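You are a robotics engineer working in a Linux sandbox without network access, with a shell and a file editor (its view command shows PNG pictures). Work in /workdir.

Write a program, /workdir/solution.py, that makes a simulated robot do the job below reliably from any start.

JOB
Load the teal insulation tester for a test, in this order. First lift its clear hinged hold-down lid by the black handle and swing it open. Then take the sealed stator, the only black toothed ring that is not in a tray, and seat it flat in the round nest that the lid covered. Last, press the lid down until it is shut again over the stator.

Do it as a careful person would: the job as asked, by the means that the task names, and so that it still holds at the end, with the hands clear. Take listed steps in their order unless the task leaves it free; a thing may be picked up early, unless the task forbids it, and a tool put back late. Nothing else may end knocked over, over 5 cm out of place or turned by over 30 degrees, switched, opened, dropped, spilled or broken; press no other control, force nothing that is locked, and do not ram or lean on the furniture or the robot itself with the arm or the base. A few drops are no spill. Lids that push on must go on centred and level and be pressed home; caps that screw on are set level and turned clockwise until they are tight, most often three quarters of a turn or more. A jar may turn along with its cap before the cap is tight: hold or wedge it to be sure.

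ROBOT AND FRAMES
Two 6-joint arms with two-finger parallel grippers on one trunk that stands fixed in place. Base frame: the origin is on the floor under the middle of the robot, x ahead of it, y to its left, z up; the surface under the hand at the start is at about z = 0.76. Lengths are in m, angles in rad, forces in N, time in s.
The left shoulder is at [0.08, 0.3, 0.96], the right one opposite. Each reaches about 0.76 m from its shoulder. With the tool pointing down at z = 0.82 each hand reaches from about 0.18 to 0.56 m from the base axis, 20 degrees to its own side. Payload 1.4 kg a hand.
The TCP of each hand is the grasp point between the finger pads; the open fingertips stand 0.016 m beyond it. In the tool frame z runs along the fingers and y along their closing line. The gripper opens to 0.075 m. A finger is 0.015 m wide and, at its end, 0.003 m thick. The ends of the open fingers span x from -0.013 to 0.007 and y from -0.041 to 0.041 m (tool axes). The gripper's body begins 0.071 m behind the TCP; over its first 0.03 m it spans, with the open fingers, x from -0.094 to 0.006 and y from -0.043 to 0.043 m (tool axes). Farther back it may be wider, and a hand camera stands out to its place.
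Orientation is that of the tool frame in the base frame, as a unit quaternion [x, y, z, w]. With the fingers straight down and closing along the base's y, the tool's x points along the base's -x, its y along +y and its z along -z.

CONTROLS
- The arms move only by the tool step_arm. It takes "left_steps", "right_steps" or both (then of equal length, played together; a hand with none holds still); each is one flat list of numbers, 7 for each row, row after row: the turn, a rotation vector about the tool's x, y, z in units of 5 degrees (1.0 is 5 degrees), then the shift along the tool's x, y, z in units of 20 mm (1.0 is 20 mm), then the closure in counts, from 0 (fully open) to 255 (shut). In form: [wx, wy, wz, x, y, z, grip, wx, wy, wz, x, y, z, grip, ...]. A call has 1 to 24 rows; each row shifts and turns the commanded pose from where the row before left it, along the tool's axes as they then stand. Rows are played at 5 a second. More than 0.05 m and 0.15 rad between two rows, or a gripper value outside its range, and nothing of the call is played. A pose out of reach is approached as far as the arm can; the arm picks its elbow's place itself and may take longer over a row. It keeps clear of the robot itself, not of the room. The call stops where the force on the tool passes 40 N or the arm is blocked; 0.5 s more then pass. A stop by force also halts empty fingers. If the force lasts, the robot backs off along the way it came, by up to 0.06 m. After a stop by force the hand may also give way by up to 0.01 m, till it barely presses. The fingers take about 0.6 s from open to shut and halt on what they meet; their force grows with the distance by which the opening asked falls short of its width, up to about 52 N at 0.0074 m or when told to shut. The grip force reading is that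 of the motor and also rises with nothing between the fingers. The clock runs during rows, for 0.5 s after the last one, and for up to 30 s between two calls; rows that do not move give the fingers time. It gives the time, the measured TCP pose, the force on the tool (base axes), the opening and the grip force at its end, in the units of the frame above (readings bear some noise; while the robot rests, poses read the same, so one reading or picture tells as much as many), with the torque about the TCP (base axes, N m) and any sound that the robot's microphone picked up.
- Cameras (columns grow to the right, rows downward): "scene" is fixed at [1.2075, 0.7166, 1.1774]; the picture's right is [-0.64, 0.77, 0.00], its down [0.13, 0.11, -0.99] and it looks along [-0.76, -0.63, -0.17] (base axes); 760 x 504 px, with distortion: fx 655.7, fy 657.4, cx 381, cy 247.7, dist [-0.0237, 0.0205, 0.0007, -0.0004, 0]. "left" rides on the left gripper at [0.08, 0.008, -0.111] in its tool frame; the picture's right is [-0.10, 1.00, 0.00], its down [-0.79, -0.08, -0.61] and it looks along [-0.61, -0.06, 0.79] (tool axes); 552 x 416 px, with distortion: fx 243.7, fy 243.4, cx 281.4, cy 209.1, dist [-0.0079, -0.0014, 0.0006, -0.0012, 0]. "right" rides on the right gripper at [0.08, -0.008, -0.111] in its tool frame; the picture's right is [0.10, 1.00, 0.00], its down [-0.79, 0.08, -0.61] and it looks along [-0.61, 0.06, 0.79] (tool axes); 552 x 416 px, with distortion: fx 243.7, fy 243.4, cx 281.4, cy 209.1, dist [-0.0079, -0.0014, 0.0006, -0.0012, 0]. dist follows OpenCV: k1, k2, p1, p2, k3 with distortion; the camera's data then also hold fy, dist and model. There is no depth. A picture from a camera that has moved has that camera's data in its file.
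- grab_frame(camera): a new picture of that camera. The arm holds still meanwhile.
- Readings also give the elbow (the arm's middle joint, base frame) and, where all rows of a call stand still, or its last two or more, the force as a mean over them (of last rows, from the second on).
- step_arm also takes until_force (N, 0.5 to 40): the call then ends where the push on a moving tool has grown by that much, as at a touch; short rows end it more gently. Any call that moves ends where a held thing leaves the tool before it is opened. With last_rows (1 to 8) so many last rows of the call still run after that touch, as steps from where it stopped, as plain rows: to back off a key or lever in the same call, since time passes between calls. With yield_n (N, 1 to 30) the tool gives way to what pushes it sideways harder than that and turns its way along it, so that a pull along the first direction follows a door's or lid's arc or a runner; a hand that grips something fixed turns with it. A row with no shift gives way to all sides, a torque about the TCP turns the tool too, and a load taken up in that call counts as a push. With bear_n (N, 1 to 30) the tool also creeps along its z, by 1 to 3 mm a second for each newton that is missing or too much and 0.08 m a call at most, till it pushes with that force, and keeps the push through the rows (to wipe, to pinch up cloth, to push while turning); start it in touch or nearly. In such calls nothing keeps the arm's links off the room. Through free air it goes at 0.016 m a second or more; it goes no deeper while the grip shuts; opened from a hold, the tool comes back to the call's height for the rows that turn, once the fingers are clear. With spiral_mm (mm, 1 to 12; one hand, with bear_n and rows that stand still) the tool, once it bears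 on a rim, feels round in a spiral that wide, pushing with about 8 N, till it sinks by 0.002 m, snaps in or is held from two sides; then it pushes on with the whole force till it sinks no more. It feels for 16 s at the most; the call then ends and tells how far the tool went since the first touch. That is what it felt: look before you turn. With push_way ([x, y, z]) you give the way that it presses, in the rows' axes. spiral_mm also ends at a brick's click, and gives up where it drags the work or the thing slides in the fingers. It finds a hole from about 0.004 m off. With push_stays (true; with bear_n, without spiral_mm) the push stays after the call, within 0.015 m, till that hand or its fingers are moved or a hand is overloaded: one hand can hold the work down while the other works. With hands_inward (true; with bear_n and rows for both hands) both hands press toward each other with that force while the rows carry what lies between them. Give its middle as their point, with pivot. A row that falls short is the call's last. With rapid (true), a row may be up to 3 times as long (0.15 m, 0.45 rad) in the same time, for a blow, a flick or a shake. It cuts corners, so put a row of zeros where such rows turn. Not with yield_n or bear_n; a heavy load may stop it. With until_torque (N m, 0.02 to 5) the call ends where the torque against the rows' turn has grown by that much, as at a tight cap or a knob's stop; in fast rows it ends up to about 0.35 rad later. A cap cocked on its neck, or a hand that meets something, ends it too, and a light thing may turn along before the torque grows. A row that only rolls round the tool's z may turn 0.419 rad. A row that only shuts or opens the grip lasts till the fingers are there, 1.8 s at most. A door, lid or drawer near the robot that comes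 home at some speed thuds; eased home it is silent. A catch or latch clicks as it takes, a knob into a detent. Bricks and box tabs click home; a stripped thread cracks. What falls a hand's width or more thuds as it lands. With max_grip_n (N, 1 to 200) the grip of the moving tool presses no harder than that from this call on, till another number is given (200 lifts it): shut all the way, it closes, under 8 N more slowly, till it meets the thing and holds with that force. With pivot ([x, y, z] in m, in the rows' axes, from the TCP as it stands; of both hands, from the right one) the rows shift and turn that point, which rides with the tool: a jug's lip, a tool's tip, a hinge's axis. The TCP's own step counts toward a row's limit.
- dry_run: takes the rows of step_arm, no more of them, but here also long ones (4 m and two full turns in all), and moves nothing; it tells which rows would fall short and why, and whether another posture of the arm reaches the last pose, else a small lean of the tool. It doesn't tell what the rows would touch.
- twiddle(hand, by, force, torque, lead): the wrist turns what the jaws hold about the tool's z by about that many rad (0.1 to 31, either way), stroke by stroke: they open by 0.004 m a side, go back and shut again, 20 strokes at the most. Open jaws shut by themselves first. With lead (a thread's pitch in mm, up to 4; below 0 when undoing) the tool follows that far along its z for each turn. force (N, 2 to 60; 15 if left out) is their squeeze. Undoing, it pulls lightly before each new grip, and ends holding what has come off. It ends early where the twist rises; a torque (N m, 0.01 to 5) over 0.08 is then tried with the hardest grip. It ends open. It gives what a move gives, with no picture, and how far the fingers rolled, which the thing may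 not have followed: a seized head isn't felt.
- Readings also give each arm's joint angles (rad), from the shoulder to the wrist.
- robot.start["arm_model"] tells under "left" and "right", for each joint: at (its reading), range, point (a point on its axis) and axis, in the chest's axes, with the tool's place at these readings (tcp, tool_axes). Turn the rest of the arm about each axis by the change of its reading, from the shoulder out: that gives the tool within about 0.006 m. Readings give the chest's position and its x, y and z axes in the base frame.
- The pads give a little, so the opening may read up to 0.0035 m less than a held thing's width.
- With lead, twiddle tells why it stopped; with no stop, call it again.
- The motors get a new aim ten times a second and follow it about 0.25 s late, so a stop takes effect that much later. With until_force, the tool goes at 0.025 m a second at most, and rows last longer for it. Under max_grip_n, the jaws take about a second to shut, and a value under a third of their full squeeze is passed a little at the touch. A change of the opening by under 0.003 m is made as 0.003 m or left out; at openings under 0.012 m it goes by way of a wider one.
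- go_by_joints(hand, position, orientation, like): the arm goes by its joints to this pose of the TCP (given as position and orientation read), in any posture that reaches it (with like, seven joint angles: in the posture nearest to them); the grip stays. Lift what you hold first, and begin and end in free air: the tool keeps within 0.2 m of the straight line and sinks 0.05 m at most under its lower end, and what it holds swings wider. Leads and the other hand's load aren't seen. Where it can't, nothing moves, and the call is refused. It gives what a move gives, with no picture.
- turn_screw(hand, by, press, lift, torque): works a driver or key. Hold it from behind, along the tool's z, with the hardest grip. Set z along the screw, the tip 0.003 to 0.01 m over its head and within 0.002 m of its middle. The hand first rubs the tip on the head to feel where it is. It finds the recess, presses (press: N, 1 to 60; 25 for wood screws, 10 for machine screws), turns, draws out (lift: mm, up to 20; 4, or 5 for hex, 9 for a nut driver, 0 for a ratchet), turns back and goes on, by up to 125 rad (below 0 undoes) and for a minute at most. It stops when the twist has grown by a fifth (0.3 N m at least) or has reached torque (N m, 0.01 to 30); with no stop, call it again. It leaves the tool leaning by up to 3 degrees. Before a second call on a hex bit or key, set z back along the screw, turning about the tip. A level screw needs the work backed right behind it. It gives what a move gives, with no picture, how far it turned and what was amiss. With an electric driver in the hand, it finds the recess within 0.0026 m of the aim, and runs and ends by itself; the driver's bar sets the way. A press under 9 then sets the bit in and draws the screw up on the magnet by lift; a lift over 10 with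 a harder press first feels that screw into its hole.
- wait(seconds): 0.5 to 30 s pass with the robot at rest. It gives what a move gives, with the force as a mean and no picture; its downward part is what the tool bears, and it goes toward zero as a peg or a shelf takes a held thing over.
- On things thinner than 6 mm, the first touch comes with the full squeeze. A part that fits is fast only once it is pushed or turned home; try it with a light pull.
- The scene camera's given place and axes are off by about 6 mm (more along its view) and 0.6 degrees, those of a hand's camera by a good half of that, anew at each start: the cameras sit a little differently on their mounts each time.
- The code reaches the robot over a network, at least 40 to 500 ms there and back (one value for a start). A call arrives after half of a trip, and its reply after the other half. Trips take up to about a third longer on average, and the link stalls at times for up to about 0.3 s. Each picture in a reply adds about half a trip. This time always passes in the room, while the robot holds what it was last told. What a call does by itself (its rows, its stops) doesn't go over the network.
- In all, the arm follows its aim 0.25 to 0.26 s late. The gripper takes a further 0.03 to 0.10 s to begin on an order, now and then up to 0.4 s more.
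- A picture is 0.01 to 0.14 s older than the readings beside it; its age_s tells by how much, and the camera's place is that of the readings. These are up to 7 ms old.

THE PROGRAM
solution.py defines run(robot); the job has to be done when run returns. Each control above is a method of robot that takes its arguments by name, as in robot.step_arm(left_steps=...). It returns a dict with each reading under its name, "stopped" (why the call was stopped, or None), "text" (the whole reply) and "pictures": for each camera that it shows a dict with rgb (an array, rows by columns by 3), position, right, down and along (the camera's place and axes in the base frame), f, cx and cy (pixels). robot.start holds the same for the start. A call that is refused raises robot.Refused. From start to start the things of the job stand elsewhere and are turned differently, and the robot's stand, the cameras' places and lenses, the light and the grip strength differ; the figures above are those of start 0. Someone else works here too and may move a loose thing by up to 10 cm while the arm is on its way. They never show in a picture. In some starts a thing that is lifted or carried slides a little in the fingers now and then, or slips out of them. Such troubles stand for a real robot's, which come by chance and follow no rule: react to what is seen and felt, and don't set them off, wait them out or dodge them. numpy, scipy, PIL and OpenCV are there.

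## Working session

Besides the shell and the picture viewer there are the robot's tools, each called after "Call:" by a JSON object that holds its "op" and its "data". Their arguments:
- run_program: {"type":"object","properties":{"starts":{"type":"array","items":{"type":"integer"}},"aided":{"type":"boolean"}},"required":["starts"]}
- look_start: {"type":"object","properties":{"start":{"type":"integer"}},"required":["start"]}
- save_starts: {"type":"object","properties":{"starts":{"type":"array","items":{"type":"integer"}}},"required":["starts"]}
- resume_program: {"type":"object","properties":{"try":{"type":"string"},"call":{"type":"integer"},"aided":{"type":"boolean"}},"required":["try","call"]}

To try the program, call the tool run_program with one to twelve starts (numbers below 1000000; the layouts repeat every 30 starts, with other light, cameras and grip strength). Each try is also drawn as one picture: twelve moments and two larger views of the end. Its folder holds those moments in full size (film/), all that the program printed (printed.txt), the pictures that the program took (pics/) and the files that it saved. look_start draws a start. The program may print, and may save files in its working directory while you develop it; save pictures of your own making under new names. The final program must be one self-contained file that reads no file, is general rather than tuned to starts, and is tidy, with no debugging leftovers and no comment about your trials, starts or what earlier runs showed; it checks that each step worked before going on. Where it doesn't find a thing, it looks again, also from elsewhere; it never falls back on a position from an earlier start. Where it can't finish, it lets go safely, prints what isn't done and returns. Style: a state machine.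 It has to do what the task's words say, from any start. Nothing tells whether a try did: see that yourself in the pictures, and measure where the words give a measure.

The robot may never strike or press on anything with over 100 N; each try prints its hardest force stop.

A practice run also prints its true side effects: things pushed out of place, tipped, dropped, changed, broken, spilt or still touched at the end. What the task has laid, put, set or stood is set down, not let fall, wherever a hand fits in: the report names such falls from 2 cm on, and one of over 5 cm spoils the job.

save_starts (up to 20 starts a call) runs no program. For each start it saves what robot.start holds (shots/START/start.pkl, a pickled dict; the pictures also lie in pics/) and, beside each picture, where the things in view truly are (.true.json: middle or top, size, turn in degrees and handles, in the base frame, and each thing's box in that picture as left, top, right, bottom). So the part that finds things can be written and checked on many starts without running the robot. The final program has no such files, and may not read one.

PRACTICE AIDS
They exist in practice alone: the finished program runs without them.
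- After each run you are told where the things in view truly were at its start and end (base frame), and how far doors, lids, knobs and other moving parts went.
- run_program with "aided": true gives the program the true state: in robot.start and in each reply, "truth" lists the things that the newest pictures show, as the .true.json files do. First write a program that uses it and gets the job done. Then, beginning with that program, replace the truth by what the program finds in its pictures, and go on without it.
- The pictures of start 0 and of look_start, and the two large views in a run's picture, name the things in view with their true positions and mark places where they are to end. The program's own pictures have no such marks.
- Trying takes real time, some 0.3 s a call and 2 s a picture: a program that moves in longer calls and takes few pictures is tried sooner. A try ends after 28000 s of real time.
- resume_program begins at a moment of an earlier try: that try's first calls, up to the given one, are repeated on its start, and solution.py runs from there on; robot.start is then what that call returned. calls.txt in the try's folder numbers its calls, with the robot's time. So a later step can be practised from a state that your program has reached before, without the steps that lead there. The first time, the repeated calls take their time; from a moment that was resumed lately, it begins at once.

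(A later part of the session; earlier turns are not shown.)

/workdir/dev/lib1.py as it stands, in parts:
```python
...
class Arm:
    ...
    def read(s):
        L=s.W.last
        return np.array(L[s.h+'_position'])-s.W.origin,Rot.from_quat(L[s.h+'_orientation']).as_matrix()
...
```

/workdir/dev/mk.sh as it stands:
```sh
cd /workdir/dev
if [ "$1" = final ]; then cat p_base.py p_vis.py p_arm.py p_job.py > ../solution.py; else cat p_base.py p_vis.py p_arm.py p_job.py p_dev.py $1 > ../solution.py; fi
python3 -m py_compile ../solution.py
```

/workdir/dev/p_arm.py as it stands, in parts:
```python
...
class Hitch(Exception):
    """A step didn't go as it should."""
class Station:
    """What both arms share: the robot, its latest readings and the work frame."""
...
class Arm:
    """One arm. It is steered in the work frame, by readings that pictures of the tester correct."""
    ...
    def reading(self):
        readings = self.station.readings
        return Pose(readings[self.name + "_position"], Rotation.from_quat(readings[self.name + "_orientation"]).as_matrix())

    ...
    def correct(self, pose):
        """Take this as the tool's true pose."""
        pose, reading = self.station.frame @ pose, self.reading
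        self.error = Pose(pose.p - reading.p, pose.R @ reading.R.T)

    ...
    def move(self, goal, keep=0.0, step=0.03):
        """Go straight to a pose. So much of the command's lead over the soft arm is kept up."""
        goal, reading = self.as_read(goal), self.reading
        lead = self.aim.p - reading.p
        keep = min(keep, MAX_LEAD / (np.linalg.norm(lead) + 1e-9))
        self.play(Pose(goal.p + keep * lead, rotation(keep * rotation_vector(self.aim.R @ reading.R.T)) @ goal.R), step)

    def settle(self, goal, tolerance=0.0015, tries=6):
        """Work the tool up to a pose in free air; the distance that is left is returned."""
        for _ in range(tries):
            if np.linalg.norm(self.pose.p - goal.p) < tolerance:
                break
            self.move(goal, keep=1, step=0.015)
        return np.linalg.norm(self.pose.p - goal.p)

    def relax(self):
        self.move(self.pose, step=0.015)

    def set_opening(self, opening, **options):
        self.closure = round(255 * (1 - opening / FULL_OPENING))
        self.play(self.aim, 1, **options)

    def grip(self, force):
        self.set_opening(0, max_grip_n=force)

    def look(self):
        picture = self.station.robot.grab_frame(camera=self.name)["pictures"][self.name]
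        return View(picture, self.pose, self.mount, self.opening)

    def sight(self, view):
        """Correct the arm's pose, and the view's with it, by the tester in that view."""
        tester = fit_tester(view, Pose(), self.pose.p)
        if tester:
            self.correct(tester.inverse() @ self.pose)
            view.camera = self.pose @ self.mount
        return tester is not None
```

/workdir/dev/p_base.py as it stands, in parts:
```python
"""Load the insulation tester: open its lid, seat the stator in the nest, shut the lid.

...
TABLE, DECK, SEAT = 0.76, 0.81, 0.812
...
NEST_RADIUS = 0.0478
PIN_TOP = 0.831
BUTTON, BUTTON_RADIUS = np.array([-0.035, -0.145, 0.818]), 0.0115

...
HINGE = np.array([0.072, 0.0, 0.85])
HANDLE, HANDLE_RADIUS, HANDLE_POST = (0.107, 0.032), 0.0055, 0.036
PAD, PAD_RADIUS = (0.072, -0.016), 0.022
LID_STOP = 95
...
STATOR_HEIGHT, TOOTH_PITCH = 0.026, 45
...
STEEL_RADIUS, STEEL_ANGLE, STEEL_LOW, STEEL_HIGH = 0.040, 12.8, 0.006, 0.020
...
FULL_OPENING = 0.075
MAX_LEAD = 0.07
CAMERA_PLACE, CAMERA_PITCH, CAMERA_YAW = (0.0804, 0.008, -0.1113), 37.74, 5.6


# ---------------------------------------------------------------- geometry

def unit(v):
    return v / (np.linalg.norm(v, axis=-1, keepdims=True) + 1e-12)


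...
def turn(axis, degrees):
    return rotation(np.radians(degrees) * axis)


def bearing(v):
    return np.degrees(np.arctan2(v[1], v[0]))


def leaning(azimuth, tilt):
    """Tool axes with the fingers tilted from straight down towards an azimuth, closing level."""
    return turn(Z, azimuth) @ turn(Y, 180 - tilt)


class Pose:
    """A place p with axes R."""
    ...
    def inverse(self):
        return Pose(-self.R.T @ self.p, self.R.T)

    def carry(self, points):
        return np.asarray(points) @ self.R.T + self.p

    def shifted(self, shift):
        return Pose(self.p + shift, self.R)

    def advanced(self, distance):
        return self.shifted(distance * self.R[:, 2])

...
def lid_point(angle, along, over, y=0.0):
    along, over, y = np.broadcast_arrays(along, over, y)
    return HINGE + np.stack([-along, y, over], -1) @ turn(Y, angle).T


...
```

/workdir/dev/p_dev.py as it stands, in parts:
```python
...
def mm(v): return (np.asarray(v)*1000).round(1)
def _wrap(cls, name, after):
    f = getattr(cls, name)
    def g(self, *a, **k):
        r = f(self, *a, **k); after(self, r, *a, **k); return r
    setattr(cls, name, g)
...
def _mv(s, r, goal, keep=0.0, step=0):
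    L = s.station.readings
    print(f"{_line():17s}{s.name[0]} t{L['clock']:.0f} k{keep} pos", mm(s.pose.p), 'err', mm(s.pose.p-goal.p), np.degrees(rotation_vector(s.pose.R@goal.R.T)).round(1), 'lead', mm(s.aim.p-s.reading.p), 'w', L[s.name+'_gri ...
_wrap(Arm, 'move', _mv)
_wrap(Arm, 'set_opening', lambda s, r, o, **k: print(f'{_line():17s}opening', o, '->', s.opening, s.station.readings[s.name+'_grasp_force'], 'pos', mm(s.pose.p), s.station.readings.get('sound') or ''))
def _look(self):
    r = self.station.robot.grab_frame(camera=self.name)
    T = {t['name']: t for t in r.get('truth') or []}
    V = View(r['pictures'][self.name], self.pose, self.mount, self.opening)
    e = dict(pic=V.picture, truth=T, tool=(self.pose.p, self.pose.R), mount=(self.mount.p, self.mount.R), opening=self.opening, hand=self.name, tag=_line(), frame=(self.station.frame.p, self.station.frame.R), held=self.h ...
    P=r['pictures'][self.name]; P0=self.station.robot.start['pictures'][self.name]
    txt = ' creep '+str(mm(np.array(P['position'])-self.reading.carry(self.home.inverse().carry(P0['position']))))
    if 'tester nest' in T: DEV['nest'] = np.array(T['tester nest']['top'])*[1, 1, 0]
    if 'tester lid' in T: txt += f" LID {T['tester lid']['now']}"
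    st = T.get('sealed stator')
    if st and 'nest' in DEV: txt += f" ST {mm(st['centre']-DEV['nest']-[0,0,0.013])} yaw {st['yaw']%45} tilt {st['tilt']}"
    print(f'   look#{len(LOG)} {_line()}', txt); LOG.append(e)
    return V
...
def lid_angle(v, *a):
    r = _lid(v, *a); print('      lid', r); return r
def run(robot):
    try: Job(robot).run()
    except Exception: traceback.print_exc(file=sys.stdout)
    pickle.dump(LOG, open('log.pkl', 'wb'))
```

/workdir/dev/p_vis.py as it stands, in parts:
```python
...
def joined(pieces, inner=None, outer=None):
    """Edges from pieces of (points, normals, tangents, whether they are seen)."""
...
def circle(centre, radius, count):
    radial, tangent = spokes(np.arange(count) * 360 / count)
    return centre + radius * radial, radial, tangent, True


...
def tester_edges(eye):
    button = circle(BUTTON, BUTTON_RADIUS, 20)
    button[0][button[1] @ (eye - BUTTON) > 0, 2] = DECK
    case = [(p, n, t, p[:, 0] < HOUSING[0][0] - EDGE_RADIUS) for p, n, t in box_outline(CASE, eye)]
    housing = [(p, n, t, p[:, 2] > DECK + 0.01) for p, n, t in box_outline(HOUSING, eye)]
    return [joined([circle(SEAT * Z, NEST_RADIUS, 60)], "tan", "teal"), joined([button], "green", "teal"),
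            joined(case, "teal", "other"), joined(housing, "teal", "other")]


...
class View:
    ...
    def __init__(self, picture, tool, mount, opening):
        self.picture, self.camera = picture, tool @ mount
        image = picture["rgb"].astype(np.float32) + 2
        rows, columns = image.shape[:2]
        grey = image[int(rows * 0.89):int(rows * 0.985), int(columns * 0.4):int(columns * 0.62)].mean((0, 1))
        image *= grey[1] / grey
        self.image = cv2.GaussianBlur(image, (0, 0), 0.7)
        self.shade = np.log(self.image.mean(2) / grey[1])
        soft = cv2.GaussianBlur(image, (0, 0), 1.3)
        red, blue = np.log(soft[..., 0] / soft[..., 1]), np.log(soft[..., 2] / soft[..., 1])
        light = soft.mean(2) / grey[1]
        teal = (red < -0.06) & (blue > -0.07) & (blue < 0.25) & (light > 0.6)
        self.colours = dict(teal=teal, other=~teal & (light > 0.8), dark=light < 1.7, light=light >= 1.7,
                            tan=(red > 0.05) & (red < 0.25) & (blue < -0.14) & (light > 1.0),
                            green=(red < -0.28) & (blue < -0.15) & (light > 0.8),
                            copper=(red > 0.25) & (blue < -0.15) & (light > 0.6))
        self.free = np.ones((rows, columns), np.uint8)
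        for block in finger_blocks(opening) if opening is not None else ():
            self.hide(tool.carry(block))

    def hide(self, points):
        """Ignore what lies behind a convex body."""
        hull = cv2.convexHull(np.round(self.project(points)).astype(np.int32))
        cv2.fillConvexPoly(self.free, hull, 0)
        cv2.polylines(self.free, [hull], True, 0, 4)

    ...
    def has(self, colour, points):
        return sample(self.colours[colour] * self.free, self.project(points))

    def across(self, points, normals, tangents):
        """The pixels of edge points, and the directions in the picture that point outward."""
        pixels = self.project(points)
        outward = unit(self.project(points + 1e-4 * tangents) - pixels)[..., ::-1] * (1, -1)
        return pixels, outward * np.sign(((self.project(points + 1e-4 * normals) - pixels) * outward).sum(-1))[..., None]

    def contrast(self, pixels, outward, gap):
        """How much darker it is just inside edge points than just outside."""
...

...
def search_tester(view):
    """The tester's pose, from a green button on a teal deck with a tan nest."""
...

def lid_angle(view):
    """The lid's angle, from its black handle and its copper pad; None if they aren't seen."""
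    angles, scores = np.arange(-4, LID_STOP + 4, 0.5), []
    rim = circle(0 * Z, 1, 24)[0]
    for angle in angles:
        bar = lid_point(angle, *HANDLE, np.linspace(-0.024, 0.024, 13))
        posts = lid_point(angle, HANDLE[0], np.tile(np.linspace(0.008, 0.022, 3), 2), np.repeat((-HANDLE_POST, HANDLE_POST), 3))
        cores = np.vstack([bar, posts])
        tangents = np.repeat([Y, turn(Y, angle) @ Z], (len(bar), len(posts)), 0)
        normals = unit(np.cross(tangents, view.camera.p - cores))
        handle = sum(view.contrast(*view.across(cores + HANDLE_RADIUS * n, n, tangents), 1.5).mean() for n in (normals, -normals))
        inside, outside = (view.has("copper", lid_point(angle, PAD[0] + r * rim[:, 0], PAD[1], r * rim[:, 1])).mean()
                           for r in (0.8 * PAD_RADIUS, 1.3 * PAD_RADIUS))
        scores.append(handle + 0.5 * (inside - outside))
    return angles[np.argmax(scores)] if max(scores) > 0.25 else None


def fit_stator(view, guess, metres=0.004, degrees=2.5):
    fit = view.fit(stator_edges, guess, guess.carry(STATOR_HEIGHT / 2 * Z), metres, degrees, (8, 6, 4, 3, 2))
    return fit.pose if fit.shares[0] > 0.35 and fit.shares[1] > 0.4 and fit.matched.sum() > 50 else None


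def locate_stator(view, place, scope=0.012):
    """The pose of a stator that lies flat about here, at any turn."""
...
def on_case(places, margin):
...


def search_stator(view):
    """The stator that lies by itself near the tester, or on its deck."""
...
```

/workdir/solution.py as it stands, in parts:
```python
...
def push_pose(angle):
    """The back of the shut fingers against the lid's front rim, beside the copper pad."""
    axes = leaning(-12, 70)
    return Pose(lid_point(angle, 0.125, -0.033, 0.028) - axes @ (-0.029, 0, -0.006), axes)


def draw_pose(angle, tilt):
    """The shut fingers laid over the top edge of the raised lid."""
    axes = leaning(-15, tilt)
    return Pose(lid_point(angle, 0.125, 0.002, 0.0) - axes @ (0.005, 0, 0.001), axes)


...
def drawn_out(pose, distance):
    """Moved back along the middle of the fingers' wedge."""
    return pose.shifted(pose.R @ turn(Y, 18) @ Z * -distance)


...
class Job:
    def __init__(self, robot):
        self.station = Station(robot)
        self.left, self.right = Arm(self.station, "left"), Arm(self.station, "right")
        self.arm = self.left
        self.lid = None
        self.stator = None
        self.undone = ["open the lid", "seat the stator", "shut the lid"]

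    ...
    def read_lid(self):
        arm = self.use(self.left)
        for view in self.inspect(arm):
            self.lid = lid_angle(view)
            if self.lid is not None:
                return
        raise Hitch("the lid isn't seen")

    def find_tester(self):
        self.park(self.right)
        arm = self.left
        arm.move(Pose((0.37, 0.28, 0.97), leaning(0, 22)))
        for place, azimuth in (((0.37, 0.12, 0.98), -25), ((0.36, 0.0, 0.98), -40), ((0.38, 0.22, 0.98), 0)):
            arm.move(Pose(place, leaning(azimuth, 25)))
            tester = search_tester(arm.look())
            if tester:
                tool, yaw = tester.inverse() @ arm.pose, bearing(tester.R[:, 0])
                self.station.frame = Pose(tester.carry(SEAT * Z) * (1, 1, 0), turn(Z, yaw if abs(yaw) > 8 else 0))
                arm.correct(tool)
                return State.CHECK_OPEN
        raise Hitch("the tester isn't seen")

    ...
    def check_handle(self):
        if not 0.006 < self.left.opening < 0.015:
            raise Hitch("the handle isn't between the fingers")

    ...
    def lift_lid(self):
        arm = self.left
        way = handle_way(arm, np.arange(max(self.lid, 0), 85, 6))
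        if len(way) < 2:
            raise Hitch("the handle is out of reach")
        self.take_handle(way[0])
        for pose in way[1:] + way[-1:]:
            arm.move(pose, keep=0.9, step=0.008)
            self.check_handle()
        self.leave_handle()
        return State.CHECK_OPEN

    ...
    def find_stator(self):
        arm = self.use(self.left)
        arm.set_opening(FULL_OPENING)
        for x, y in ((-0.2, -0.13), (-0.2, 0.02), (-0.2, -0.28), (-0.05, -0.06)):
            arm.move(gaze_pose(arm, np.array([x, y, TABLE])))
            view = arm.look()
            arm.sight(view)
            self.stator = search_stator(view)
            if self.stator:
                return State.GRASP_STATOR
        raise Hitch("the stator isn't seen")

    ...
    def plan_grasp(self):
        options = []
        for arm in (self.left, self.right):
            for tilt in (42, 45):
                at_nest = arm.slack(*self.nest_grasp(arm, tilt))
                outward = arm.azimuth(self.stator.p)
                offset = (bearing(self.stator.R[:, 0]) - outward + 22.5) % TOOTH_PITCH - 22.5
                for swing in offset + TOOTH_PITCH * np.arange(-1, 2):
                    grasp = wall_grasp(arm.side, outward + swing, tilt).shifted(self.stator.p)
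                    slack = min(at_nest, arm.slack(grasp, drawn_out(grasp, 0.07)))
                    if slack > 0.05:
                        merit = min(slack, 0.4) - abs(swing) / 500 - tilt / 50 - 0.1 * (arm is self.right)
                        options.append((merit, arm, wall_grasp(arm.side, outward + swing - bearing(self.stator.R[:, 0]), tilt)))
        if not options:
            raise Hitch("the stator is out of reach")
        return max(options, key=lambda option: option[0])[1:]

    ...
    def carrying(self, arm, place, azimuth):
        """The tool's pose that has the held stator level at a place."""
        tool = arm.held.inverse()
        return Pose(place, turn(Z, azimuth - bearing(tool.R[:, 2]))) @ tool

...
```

View /workdir/pics/m.png

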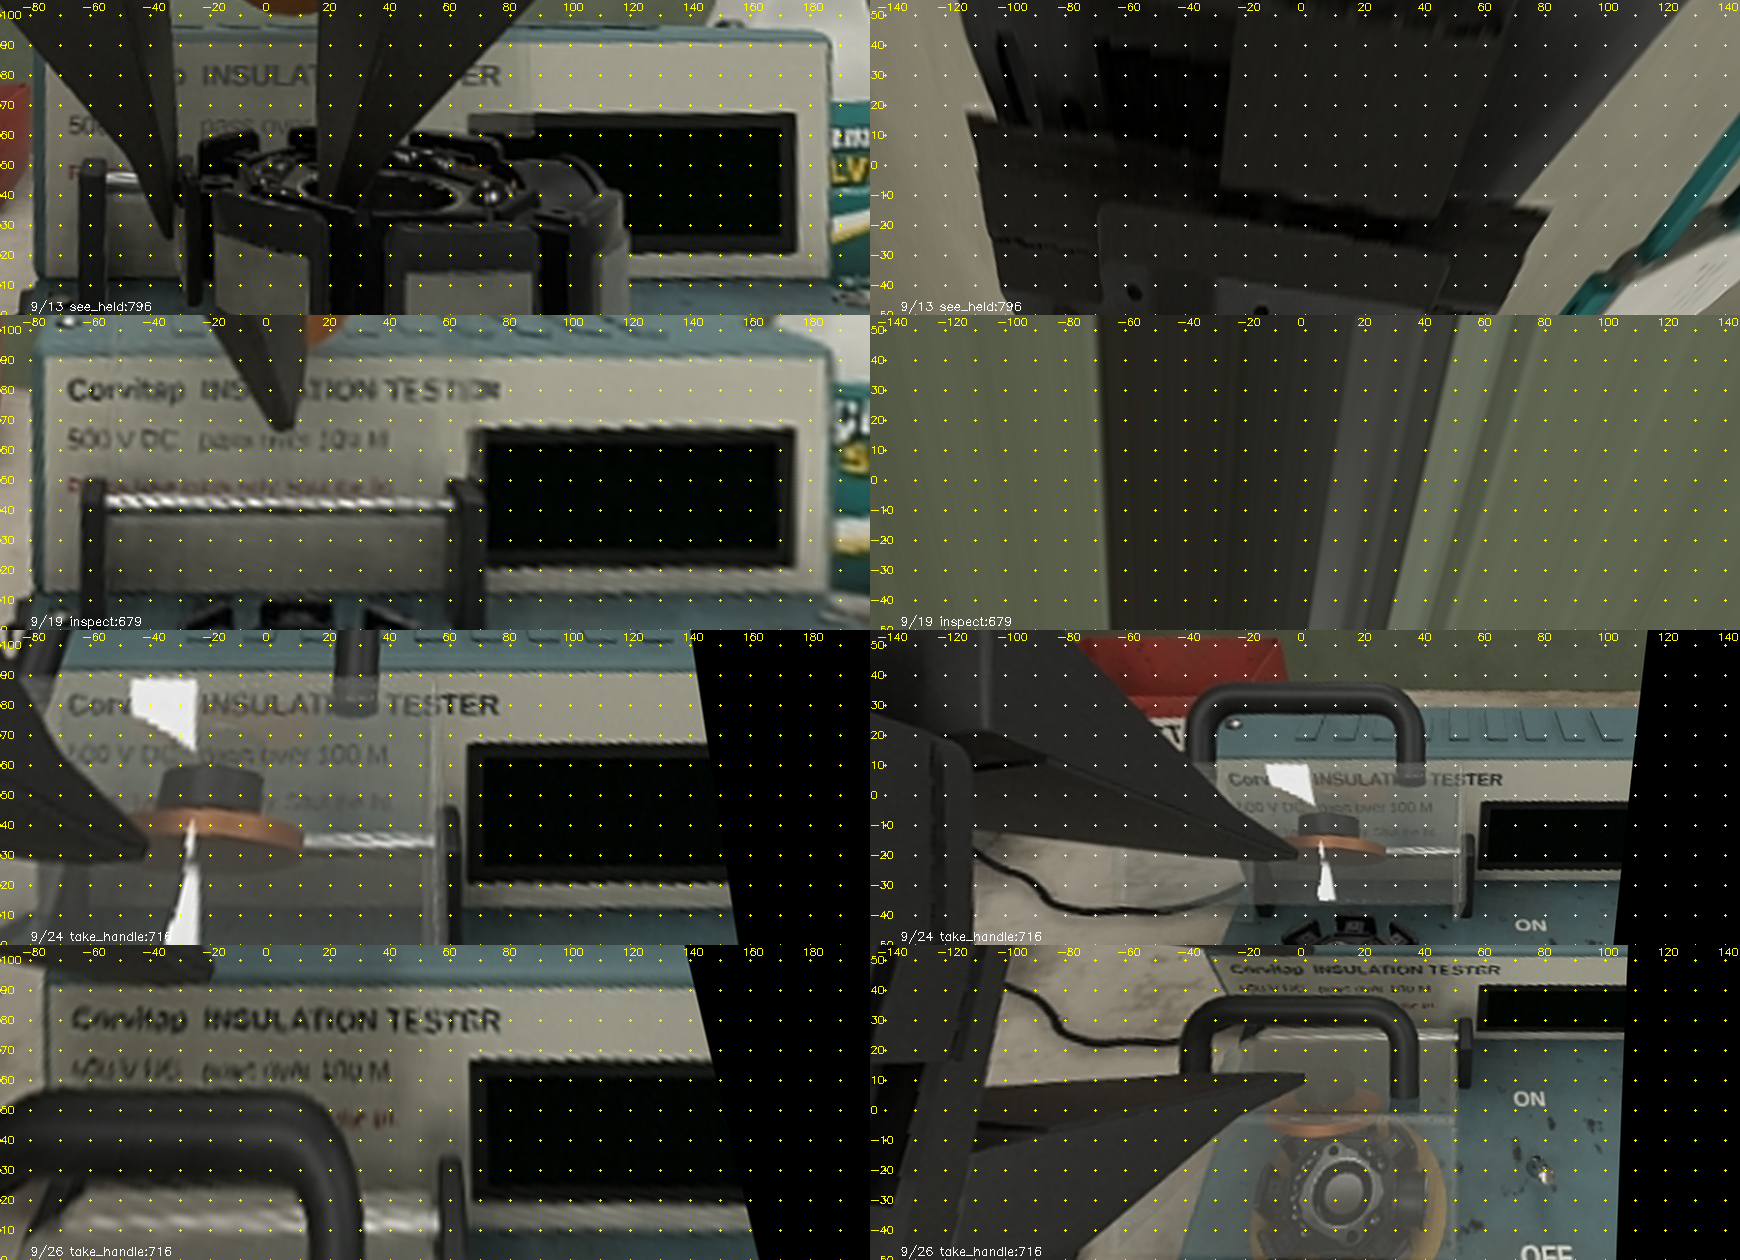

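```bash
cd /workdir/dev; python3 - <<'E'
s=open('p_base.py').read()
s=s.replace("PIN_TOP = 0.831\n","DISPLAY = ((0.094, -0.175, 0.821), (0.094, -0.0665, 0.867))\n")
s=s.replace("(0.107, 0.032), 0.0055, 0.036","(0.107, 0.032), 0.005, 0.034")
s=s.replace("PAD, PAD_RADIUS = (0.072, -0.016), 0.022","PAD, PAD_RADIUS = (0.072, -0.014), 0.022\nLID_RIM, LID_EDGE = (0.125, -0.033), (0.13, 0.002)")
open('p_base.py','w').write(s)
s=open('p_vis.py').read()
s=s.replace('''    return [joined([circle(SEAT * Z, NEST_RADIUS, 60)], "tan", "teal"), joined([button], "green", "teal"),
            joined(case, "teal", "other"), joined(housing, "teal", "other")]''','''    (x, right, low), (_, left, high) = DISPLAY
    display = [(np.linspace((x, right + 0.004, z), (x, left - 0.012, z), 14), n, Y, True) for z, n in ((low, -Z), (high, Z))]
    display.append((np.linspace((x, right, low + 0.004), (x, right, high - 0.004), 8), -Y, Z, True))
    return [joined([circle(SEAT * Z, NEST_RADIUS, 60)], "tan", "teal"), joined([button], "green", "teal"),
            joined(case, "teal", "other"), joined(housing, "teal", "other"), joined(display)]''')
s=s.replace("copper=(red > 0.25) & (blue < -0.15) & (light > 0.6))","copper=(red > 0.13) & (red < 0.62) & (red + 0.5 * blue > 0.1) & (blue < 0.05))")
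a=s.index("def lid_angle(view):"); b=s.index("def fit_stator")
s=s[:a]+'''def lid_angle(view):
    """The lid's angle, from its black handle and its copper pad; None unless both are seen."""
    disc = circle(0 * Z, 0.65 * PAD_RADIUS, 16)[0]
    along_bar, up_posts = np.linspace(-0.022, 0.022, 15), np.tile(np.linspace(0.008, 0.02, 3), 2)
    readings = []
    for angle in np.arange(-4, LID_STOP + 4, 0.5):
        cores = np.vstack([lid_point(angle, *HANDLE, along_bar),
                           lid_point(angle, HANDLE[0], up_posts, np.repeat((-HANDLE_POST, HANDLE_POST), 3))])
        tangents = np.repeat([Y, turn(Y, angle) @ Z], (len(along_bar), len(up_posts)), 0)
        normals = unit(np.cross(tangents, view.camera.p - cores))
        handle = sum(view.contrast(*view.across(cores + HANDLE_RADIUS * n, n, tangents), 1.5).mean() for n in (normals, -normals))
        pad = view.has("copper", lid_point(angle, PAD[0] + disc[:, 0], PAD[1], disc[:, 1])).mean()
        readings.append((handle + 0.5 * min(pad, 0.4), handle, pad, angle))
    _, handle, pad, angle = max(readings)
    return angle if handle > 0.15 and pad > 0.15 else None


'''+s[b:]
open('p_vis.py','w').write(s)
s=open('p_arm.py').read()
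a=s.index("    def settle("); b=s.index("    def relax")
s=s[:a]+'''    def settle(self, goal, tolerance, tries=5):
        """Work the tool up to a pose in free air. The tolerance may differ along x, y and z."""
        for _ in range(tries):
            if np.linalg.norm((self.pose.p - goal.p) / tolerance) < 1:
                break
            self.move(goal, keep=1, step=0.015)

'''+s[b:]
open('p_arm.py','w').write(s)
s=open('p_dev.py').read()
s=s.replace("""L[s.name+'_grasp_force'], L.get('sound') or '')
_wrap(Arm, 'move'""","""L[s.name+'_grasp_force'], 'F', np.round(L[s.name+'_contact_force']).astype(int), L.get('sound') or '')
_wrap(Arm, 'move'""")
s=s.replace("""    txt = ' creep '+str(mm(np.array(P['position'])-self.reading.carry(self.home.inverse().carry(P0['position']))))""","    txt = ''")
s=s.replace("""    if 'tester lid' in T:""","""    if 'nest' in DEV:
        DEV.setdefault('nest0', DEV['nest'])
        if abs(DEV['nest']-DEV['nest0']).max() > 0: txt += f" NESTMOVED {mm(DEV['nest']-DEV['nest0'])}"
    if 'tester lid' in T:""")
s=s.replace("""def run(robot):""","""def _traced(name):
    f = getattr(Job, name)
    def g(self):
        print('==', name.upper()); return f(self)
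    setattr(Job, name, g)
for _s in State:
    if hasattr(Job, _s.name.lower()): _traced(_s.name.lower())
def run(robot):""")
open('p_dev.py','w').write(s)
E
cat > p_job.py <<'E'


# ---------------------------------------------------------------- poses of the hand

def first_comfortable(arm, poses):
    """The first of some poses that the arm reaches with ease, else the easiest."""
    slacks = [min(arm.slack(pose), 0.2) for pose in poses]
    if max(slacks) < 0.03:
        raise Hitch(f"the {arm.name} arm can't get where it should")
    return poses[np.argmax(slacks)]


def gaze_pose(arm, place):
    """From here the camera sees a place, clear of the fingers."""
    poses = []
    for tilt, swing in ((20, 0), (20, -25), (10, 0), (10, -45), (30, 0), (40, 0)):
        azimuth = arm.azimuth(place) + arm.side * swing
        poses.append(Pose(place + turn(Z, azimuth) @ (-0.004 * tilt, 0, 0.2), leaning(azimuth, tilt)))
    return first_comfortable(arm, poses)


def inspection_pose(arm, y, z):
    """From here the camera sees the nest, and the lid at any angle between the open fingers."""
    azimuth = bearing((0.22, 0.01 * arm.side - y))
    return first_comfortable(arm, [Pose((x, y, z), leaning(azimuth, tilt)) for x in (-0.15, -0.125) for tilt in (52, 44)])


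def handle_pose(angle, tilt):
    """The pads on both sides of the handle's bar, the hand turned a little towards the shoulder."""
    return Pose(lid_point(angle, *HANDLE, -0.012), leaning(0, tilt) @ turn(Z, -90) @ turn(Y, 15))


def handle_way(arm, angles):
    """Poses that hold the handle at these angles, for as long as the fingers clear the lid's edge."""
    way = []
    for angle in angles:
        poses = (handle_pose(angle, tilt) for tilt in np.arange(max(58 - angle, 24), 105 - angle, 2))
        pose = next((p for p in poses if arm.slack(p, Pose(p.p + (0.016, 0, 0.024), turn(Y, -5) @ p.R)) > 0.12), None)
        if pose is None:
            break
        way.append(pose)
    return way


def push_pose(angle):
    """The back of the shut fingers against the lid's front rim, beside the copper pad."""
    axes = leaning(-12, 70)
    return Pose(lid_point(angle, *LID_RIM, 0.028) - axes @ (-0.029, 0, -0.006), axes)


def draw_pose(angle, tilt):
    """The shut fingers laid over the top edge of the raised lid."""
    axes = leaning(-15, tilt)
    return Pose(lid_point(angle, *LID_EDGE) - axes @ (0.005, 0, 0.001), axes)


def wall_grasp(side, azimuth, tilt):
    """The tool in a stator's frame, with one finger in the bore and the other on a pole shoe."""
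    return Pose(turn(Z, azimuth) @ (-0.004, side * 0.026, 0.0245), leaning(azimuth, tilt))


def drawn_out(pose, distance):
    """Moved back along the middle of the fingers' wedge."""
    return pose.shifted(-distance * pose.R @ turn(Y, 18) @ Z)


def clear_of_tester(pose):
    """Whether the half open fingers and the camera keep off the tester's case."""
    tips = np.array([(0, y, z) for z, y in ((0.016, 0.027), (-0.01, 0.032), (-0.04, 0.045), (-0.07, 0.055))])
    points = pose.carry(np.vstack([tips, tips * (1, -1, 1), [(0.1, y, -0.11) for y in (-0.03, 0.03)]]))
    return not (on_case(points, 0.008) & (points[:, 2] < DECK + 0.005)).any()


# ---------------------------------------------------------------- the job

class State(Enum):
    FIND_TESTER = auto()
    CHECK_OPEN = auto()
    LIFT_LID = auto()
    PUSH_LID = auto()
    FIND_STATOR = auto()
    GRASP_STATOR = auto()
    SEAT_STATOR = auto()
    CHECK_SEAT = auto()
    CHECK_SHUT = auto()
    DRAW_LID = auto()
    PRESS_LID = auto()
    DONE = auto()


# Where to go on after a hitch in a state, and how often that state may be entered.
AFTER_HITCH = {
    State.FIND_TESTER: (State.FIND_TESTER, 4),
    State.CHECK_OPEN: (State.FIND_TESTER, 14),
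    State.LIFT_LID: (State.CHECK_OPEN, 4),
    State.PUSH_LID: (State.CHECK_OPEN, 4),
    State.FIND_STATOR: (State.CHECK_SEAT, 9),
    State.GRASP_STATOR: (State.FIND_STATOR, 8),
    State.SEAT_STATOR: (State.CHECK_SEAT, 6),
    State.CHECK_SEAT: (State.FIND_TESTER, 10),
    State.CHECK_SHUT: (State.FIND_TESTER, 12),
    State.DRAW_LID: (State.CHECK_SHUT, 4),
    State.PRESS_LID: (State.CHECK_SHUT, 4),
}


class Job:
    """The state machine. Each state has a method of its name that returns the next state."""

    def __init__(self, robot):
        self.station = Station(robot)
        self.left, self.right = Arm(self.station, "left"), Arm(self.station, "right")
        self.arm = self.right
        self.lid = self.stator = None
        self.opened = self.seated = self.pressed = False

    def run(self):
        state, visits = State.FIND_TESTER, Counter()
        while state is not State.DONE:
            fallback, limit = AFTER_HITCH[state]
            visits[state] += 1
            if visits[state] > limit:
                break
            try:
                state = getattr(self, state.name.lower())()
            except (Hitch, self.station.robot.Refused) as hitch:
                print(f"{state.name}: {hitch}")
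                self.attempt(self.put_back)
                self.attempt(self.withdraw)
                state = fallback
        self.attempt(self.park)
        steps = {"open the lid": self.opened, "seat the stator": self.seated, "shut the lid": state is State.DONE}
        undone = [step for step, done in steps.items() if not done]
        print("Not done: " + ", ".join(undone) if undone else "Done: the stator is seated and the lid is shut.")

    def attempt(self, action):
        try:
            action()
        except (Hitch, self.station.robot.Refused) as hitch:
            print(f"{action.__name__}: {hitch}")

    # -- moves that several states use

    def park(self):
        """Take the working arm out of the other's way, near to where it began."""
        arm = self.arm
        place = arm.home.p + ((-0.05, -0.16, 0.09) if arm is self.right else (-0.03, 0.02, 0.09))
        arm.move(self.station.frame.inverse() @ Pose(place, leaning(bearing(place - arm.chain.shoulder), 18)))

    def use(self, arm):
        if arm is not self.arm:
            self.park()
            self.arm = arm
        return arm

    def withdraw(self):
        """Let go of whatever the fingers are on, and back away."""
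        arm = self.arm
        arm.held = None
        arm.relax()
        if arm.closure == 255:
            arm.set_opening(arm.opening + 0.011)
        if arm.pose.p[2] < 0.94 or arm.pose.p[0] > -0.11:
            arm.move(drawn_out(arm.pose, 0.06), step=0.015)
            arm.move(arm.pose.shifted(max(0.92 - arm.pose.p[2], 0) * Z))

    def inspections(self, arm):
        """Views of the tester from in front of it, one place after another."""
        for y, z in ((0.035, 0.965), (0.075, 0.99), (-0.005, 0.945)):
            arm.move(inspection_pose(arm, y * arm.side, z))
            arm.set_opening(FULL_OPENING)
            view = arm.look()
            if arm.sight(view):
                yield view

    def read_lid(self):
        for view in self.inspections(self.use(self.left)):
            self.lid = lid_angle(view)
            if self.lid is not None:
                return
        raise Hitch("the lid isn't seen")

    def take_handle(self, pose):
        arm = self.left
        arm.set_opening(0.032)
        arm.move(pose.advanced(-0.09))
        arm.move(pose.advanced(-0.05))
        view = arm.look()
        seen = lid_angle(view) if arm.sight(view) else None
        if seen is not None and abs(seen - self.lid) > 6:
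            raise Hitch("the handle isn't where it was seen")
        arm.settle(pose.advanced(-0.03), 0.004)
        arm.move(pose, keep=1, step=0.012)
        arm.settle(pose, 0.0025, 3)
        arm.grip(3)
        self.check_handle()

    def check_handle(self):
        if not 0.006 < self.left.opening < 0.015:
            raise Hitch("the handle isn't between the fingers")

    def leave_handle(self):
        arm = self.left
        arm.relax()
        arm.set_opening(0.018)
        arm.move(arm.pose.advanced(-0.07), step=0.015)

    def follow_stator(self, scope):
        """Measure the lying stator again."""
        found = locate_stator(self.arm.look(), self.stator.p, scope)
        if not found:
            raise Hitch("the stator isn't where it was seen")
        teeth = round((bearing(self.stator.R[:, 0]) - bearing(found.R[:, 0])) / TOOTH_PITCH)
        self.stator = found @ Pose(R=turn(Z, teeth * TOOTH_PITCH))

    def see_held(self):
        """Measure how the stator sits in the fingers. The view is returned with the stator masked."""
        arm = self.arm
        view = arm.look()
        found = None
        for slip in (0, 10, -10, 20, -20):
            found = found or fit_stator(view, arm.pose @ Pose(R=turn(Y, slip)) @ arm.held, 0.004, 6)
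        if not found or arm.opening < MIN_WALL:
            raise Hitch("the stator doesn't sit in the fingers")
        arm.held = arm.pose.inverse() @ found
        view.hide(found.carry(np.vstack([circle(z * Z, STEEL_RADIUS, 16)[0] for z in (0, STATOR_HEIGHT)])))
        return view

    def carrying(self, place, azimuth):
        """The tool's pose that has the held stator level at a place."""
        tool = self.arm.held.inverse()
        return Pose(place, turn(Z, azimuth - bearing(tool.R[:, 2]))) @ tool

    def held_place(self):
        return self.arm.pose.carry(self.arm.held.p)

    def lower(self, place, azimuth):
        """Let the held stator down in small steps and give it a little time to arrive."""
        count = int(max(self.held_place()[2] - place[2], 0) / 0.006) + 2
        for z in np.linspace(self.held_place()[2], place[2], count)[1:]:
            self.arm.move(self.carrying((place[0], place[1], z), azimuth), keep=1, step=0.006)
        self.arm.settle(self.carrying(place, azimuth), (0.01, 0.01, 0.002), 2)

    def let_go(self):
        arm = self.arm
        arm.held = None
        arm.set_opening(0.04)
        arm.move(drawn_out(arm.pose, 0.05), step=0.01)

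    def put_back(self):
        """Set a stator that is still in the hand down on the table."""
        arm = self.arm
        if arm.held is None or arm.opening < MIN_WALL:
            return
        place, azimuth = self.held_place(), bearing(arm.pose.R[:, 2])
        if on_case(place, 0.05):
            arm.move(self.carrying((place[0], place[1], OVER_PIN), azimuth), keep=1, step=0.01)
            place = (LANE, place[1], OVER_PIN)
            arm.move(self.carrying(place, azimuth), keep=1, step=0.015)
        self.lower((place[0], place[1], TABLE - 0.002), azimuth)
        self.let_go()

    def plan_grasp(self):
        """The arm, and its tool in the stator's frame, that best reach both the stator and the nest."""
        options = []
        for arm, tilt, side in ((a, t, s) for a in (self.left, self.right) for t in (42, 45) for s in (1, -1)):
            at_nest = wall_grasp(side, arm.side * NEST_AZIMUTH, tilt)
            nest_slack = arm.slack(at_nest.shifted(SEAT * Z), at_nest.shifted((OVER_PIN + 0.02) * Z))
            for azimuth in range(0, 360, TOOTH_PITCH):
                grasp = wall_grasp(side, azimuth, tilt)
                pose = self.stator @ grasp
                swing = abs((bearing(pose.R[:, 2]) - arm.azimuth(pose.p) + 180) % 360 - 180)
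                if swing < 70 and clear_of_tester(pose):
                    slack = min(nest_slack, arm.slack(pose, drawn_out(pose, 0.07), pose.shifted(0.05 * Z)))
                    merit = min(slack, 0.4) - swing / 500 - tilt / 50 + 0.05 * (arm.side + side * arm.side)
                    options += [(merit, arm, grasp)] * int(slack > 0.05)
        if not options:
            raise Hitch("the stator is out of reach")
        return max(options, key=lambda option: option[0])[1:]

    # -- the states

    def find_tester(self):
        arm = self.use(self.left)
        arm.set_opening(FULL_OPENING)
        if arm.pose.p[2] < 0.92:
            self.park()
        for place, azimuth in (((0.36, 0.13, 0.99), -22), ((0.35, 0.02, 0.99), -35), ((0.37, 0.24, 0.99), 0)):
            arm.move(self.station.frame.inverse() @ Pose(place, leaning(azimuth, 42)))
            tester = search_tester(arm.look())
            if tester:
                tool, tester = tester.inverse() @ arm.pose, self.station.frame @ tester
                yaw = bearing(tester.R[:, 0])
                self.station.frame = Pose(tester.carry(SEAT * Z) * (1, 1, 0), turn(Z, yaw if abs(yaw) > WRIST_ERROR else 0))
                arm.correct(tool)
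                return State.CHECK_SHUT if self.seated else State.CHECK_OPEN
        raise Hitch("the tester isn't seen")

    def check_open(self):
        self.read_lid()
        if self.lid < 89:
            return State.PUSH_LID if self.lid > 45 else State.LIFT_LID
        self.opened = True
        return State.FIND_STATOR

    def lift_lid(self):
        arm = self.left
        way = handle_way(arm, np.arange(max(self.lid, 0), 85, 5))
        if len(way) < 2:
            raise Hitch("the handle is out of reach")
        self.take_handle(way[0])
        for pose in way[1:] + way[-1:]:
            arm.move(pose, keep=0.9, step=0.008)
            self.check_handle()
        self.leave_handle()
        return State.CHECK_OPEN

    def push_lid(self):
        """Swing the lid on to its stop, where the handle lies behind it and out of reach."""
        arm = self.left
        arm.set_opening(0)
        start = push_pose(self.lid)
        arm.move(start.shifted(-0.055 * X))
        arm.settle(start.shifted(-0.04 * X), 0.006, 2)
        for angle in np.linspace(self.lid, LID_STOP + 3, int((LID_STOP - self.lid) / 8) + 3):
            arm.move(push_pose(angle), keep=0.8, step=0.008)
        arm.move(push_pose(LID_STOP).shifted(-0.1 * X), step=0.02)
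        return State.CHECK_OPEN

    def find_stator(self):
        arm = self.use(self.left)
        arm.set_opening(FULL_OPENING)
        for place in ((-0.2, -0.13, TABLE), (-0.2, 0.03, TABLE), (-0.17, -0.28, TABLE), (-0.28, -0.12, TABLE), (-0.04, -0.04, DECK)):
            arm.move(gaze_pose(arm, np.array(place)))
            view = arm.look()
            arm.sight(view)
            self.stator = search_stator(view)
            if self.stator:
                return State.GRASP_STATOR
        raise Hitch("the stator isn't seen")

    def grasp_stator(self):
        arm, grasp = self.plan_grasp()
        if arm is not self.arm:
            next(self.inspections(self.use(arm)), None)
        arm.set_opening(0.045)
        arm.move(drawn_out(self.stator @ grasp, 0.07).shifted(0.06 * Z))
        arm.move(drawn_out(self.stator @ grasp, 0.06))
        self.follow_stator(0.02)
        arm.move(drawn_out(self.stator @ grasp, 0.042), keep=1, step=0.012)
        arm.move(drawn_out(self.stator @ grasp, 0.03), keep=1, step=0.012)
        self.follow_stator(0.006)
        arm.settle(drawn_out(self.stator @ grasp, 0.023), (0.0015, 0.0015, 0.004))
        for distance in (0.017, 0.011, 0.005):
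            arm.move(drawn_out(self.stator @ grasp, distance), keep=1, step=0.008)
        arm.settle(self.stator @ grasp, 0.0015, 4)
        self.follow_stator(0.006)
        if np.linalg.norm(arm.pose.p - (self.stator @ grasp).p) > 0.006:
            raise Hitch("the finger isn't in the bore")
        arm.held, start = arm.pose.inverse() @ self.stator, arm.pose
        arm.grip(200)
        for lift in (0.012, 0.02, 0.028):
            arm.move(start.shifted(lift * Z), keep=1, step=0.01)
        self.see_held()
        return State.SEAT_STATOR

    def seat_stator(self):
        arm = self.arm
        azimuth, (x, y, z) = arm.side * NEST_AZIMUTH, self.held_place()
        if z < DECK:
            if x > LANE:
                arm.move(self.carrying((LANE, y, OVER_TABLE), bearing(arm.pose.R[:, 2])), keep=1, step=0.02)
            arm.move(self.carrying((LANE, 0, OVER_TABLE), azimuth), keep=1, step=0.02)
            self.see_held()
            arm.move(self.carrying((LANE + 0.005, 0, OVER_PIN), azimuth), keep=1, step=0.015)
        else:
            arm.move(self.carrying((x, y, OVER_PIN), bearing(arm.pose.R[:, 2])), keep=1, step=0.015)
        arm.move(self.carrying((-0.075, 0, OVER_PIN), azimuth), keep=1, step=0.015)
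        arm.sight(self.see_held())
        arm.settle(self.carrying((-0.06, 0, OVER_PIN - 0.003), azimuth), 0.006, 2)
        for z in (OVER_PIN - 0.005, OVER_PIN - 0.011):
            arm.move(self.carrying((0, 0, z), azimuth), keep=1, step=0.012)
            if not arm.sight(self.see_held()):
                raise Hitch("the nest isn't seen")
        arm.settle(self.carrying((0, 0, self.held_place()[2]), azimuth), (0.0015, 0.0015, 0.01))
        self.lower((0, 0, SEAT + 0.006), azimuth)
        arm.sight(self.see_held())
        x, y, z = self.held_place()
        if np.hypot(x, y) > 0.006 or z > SEAT + 0.017:
            raise Hitch("the stator hasn't gone onto the pin")
        self.let_go()
        return State.CHECK_SEAT

    def check_seat(self):
        seen = False
        for view in self.inspections(self.arm):
            seen, found = True, locate_stator(view, SEAT * Z, 0.004)
            if found and np.linalg.norm(found.p - SEAT * Z) < 0.005 and found.tilt < 4:
                self.seated = True
                return State.CHECK_SHUT
        if not seen:
            raise Hitch("the nest isn't seen")
        return State.FIND_STATOR

    def check_shut(self):
        self.read_lid()
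        if self.pressed and self.lid < 1.6:
            return State.DONE
        return State.PRESS_LID if self.lid < 56 else State.DRAW_LID

    def draw_lid(self):
        """Draw the lid forward by its top edge until the handle can be reached."""
        arm = self.left
        arm.set_opening(0)
        tilt = next((t for t in range(50, 80, 2) if arm.slack(draw_pose(LID_STOP, t).shifted(0.03 * Z)) > 0.12), 80)
        start = draw_pose(self.lid, tilt)
        arm.move(start.shifted((-0.09, 0, 0.04)))
        arm.move(start.shifted(0.022 * Z), step=0.02)
        arm.settle(start.shifted(0.012 * Z), 0.004, 2)
        for angle in np.linspace(self.lid, 50, int((self.lid - 50) / 7) + 2):
            pose = draw_pose(angle, tilt)
            arm.move(pose.shifted(0.025 * pose.R[:, 0]), step=0.008)
        arm.move(arm.pose.shifted(0.025 * Z), step=0.015)
        arm.move(arm.pose.advanced(-0.05), step=0.02)
        return State.CHECK_SHUT

    def press_lid(self):
        arm = self.left
        angles = np.linspace(0, max(self.lid, 0), int(abs(self.lid) / 5) + 2)
        way = handle_way(arm, angles)[::-1]
        if len(way) < len(angles):
            return State.DRAW_LID
        self.take_handle(way[0])
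        for pose in way[1:]:
            arm.move(pose, keep=0.9, step=0.006)
            self.check_handle()
        for _ in range(4):
            arm.move(way[-1].shifted(-0.011 * Z), keep=0.9, step=0.004)
        self.leave_handle()
        self.pressed = True
        return State.CHECK_SHUT


def run(robot):
    Job(robot).run()
E
python3 - <<'E'
s=open('p_base.py').read()
s=s.replace("MAX_LEAD = 0.07\n","")
s=s.replace("""37.74, 5.6
""","""37.74, 5.6
MAX_LEAD = 0.07       # how far a command may run ahead of the soft arm
WRIST_ERROR = 8       # a smaller turn of the tester can't be told from the wrist's own error
MIN_WALL = 0.018      # the fingers are at least this far apart when they hold the stator

# How the stator is carried: low along a lane in front of the tester, then just over the nest's pin.
LANE, OVER_TABLE, OVER_PIN, NEST_AZIMUTH = -0.155, 0.787, 0.85, -8
""")
open('p_base.py','w').write(s)
E
sh mk.sh
```

```text
(no output)
```

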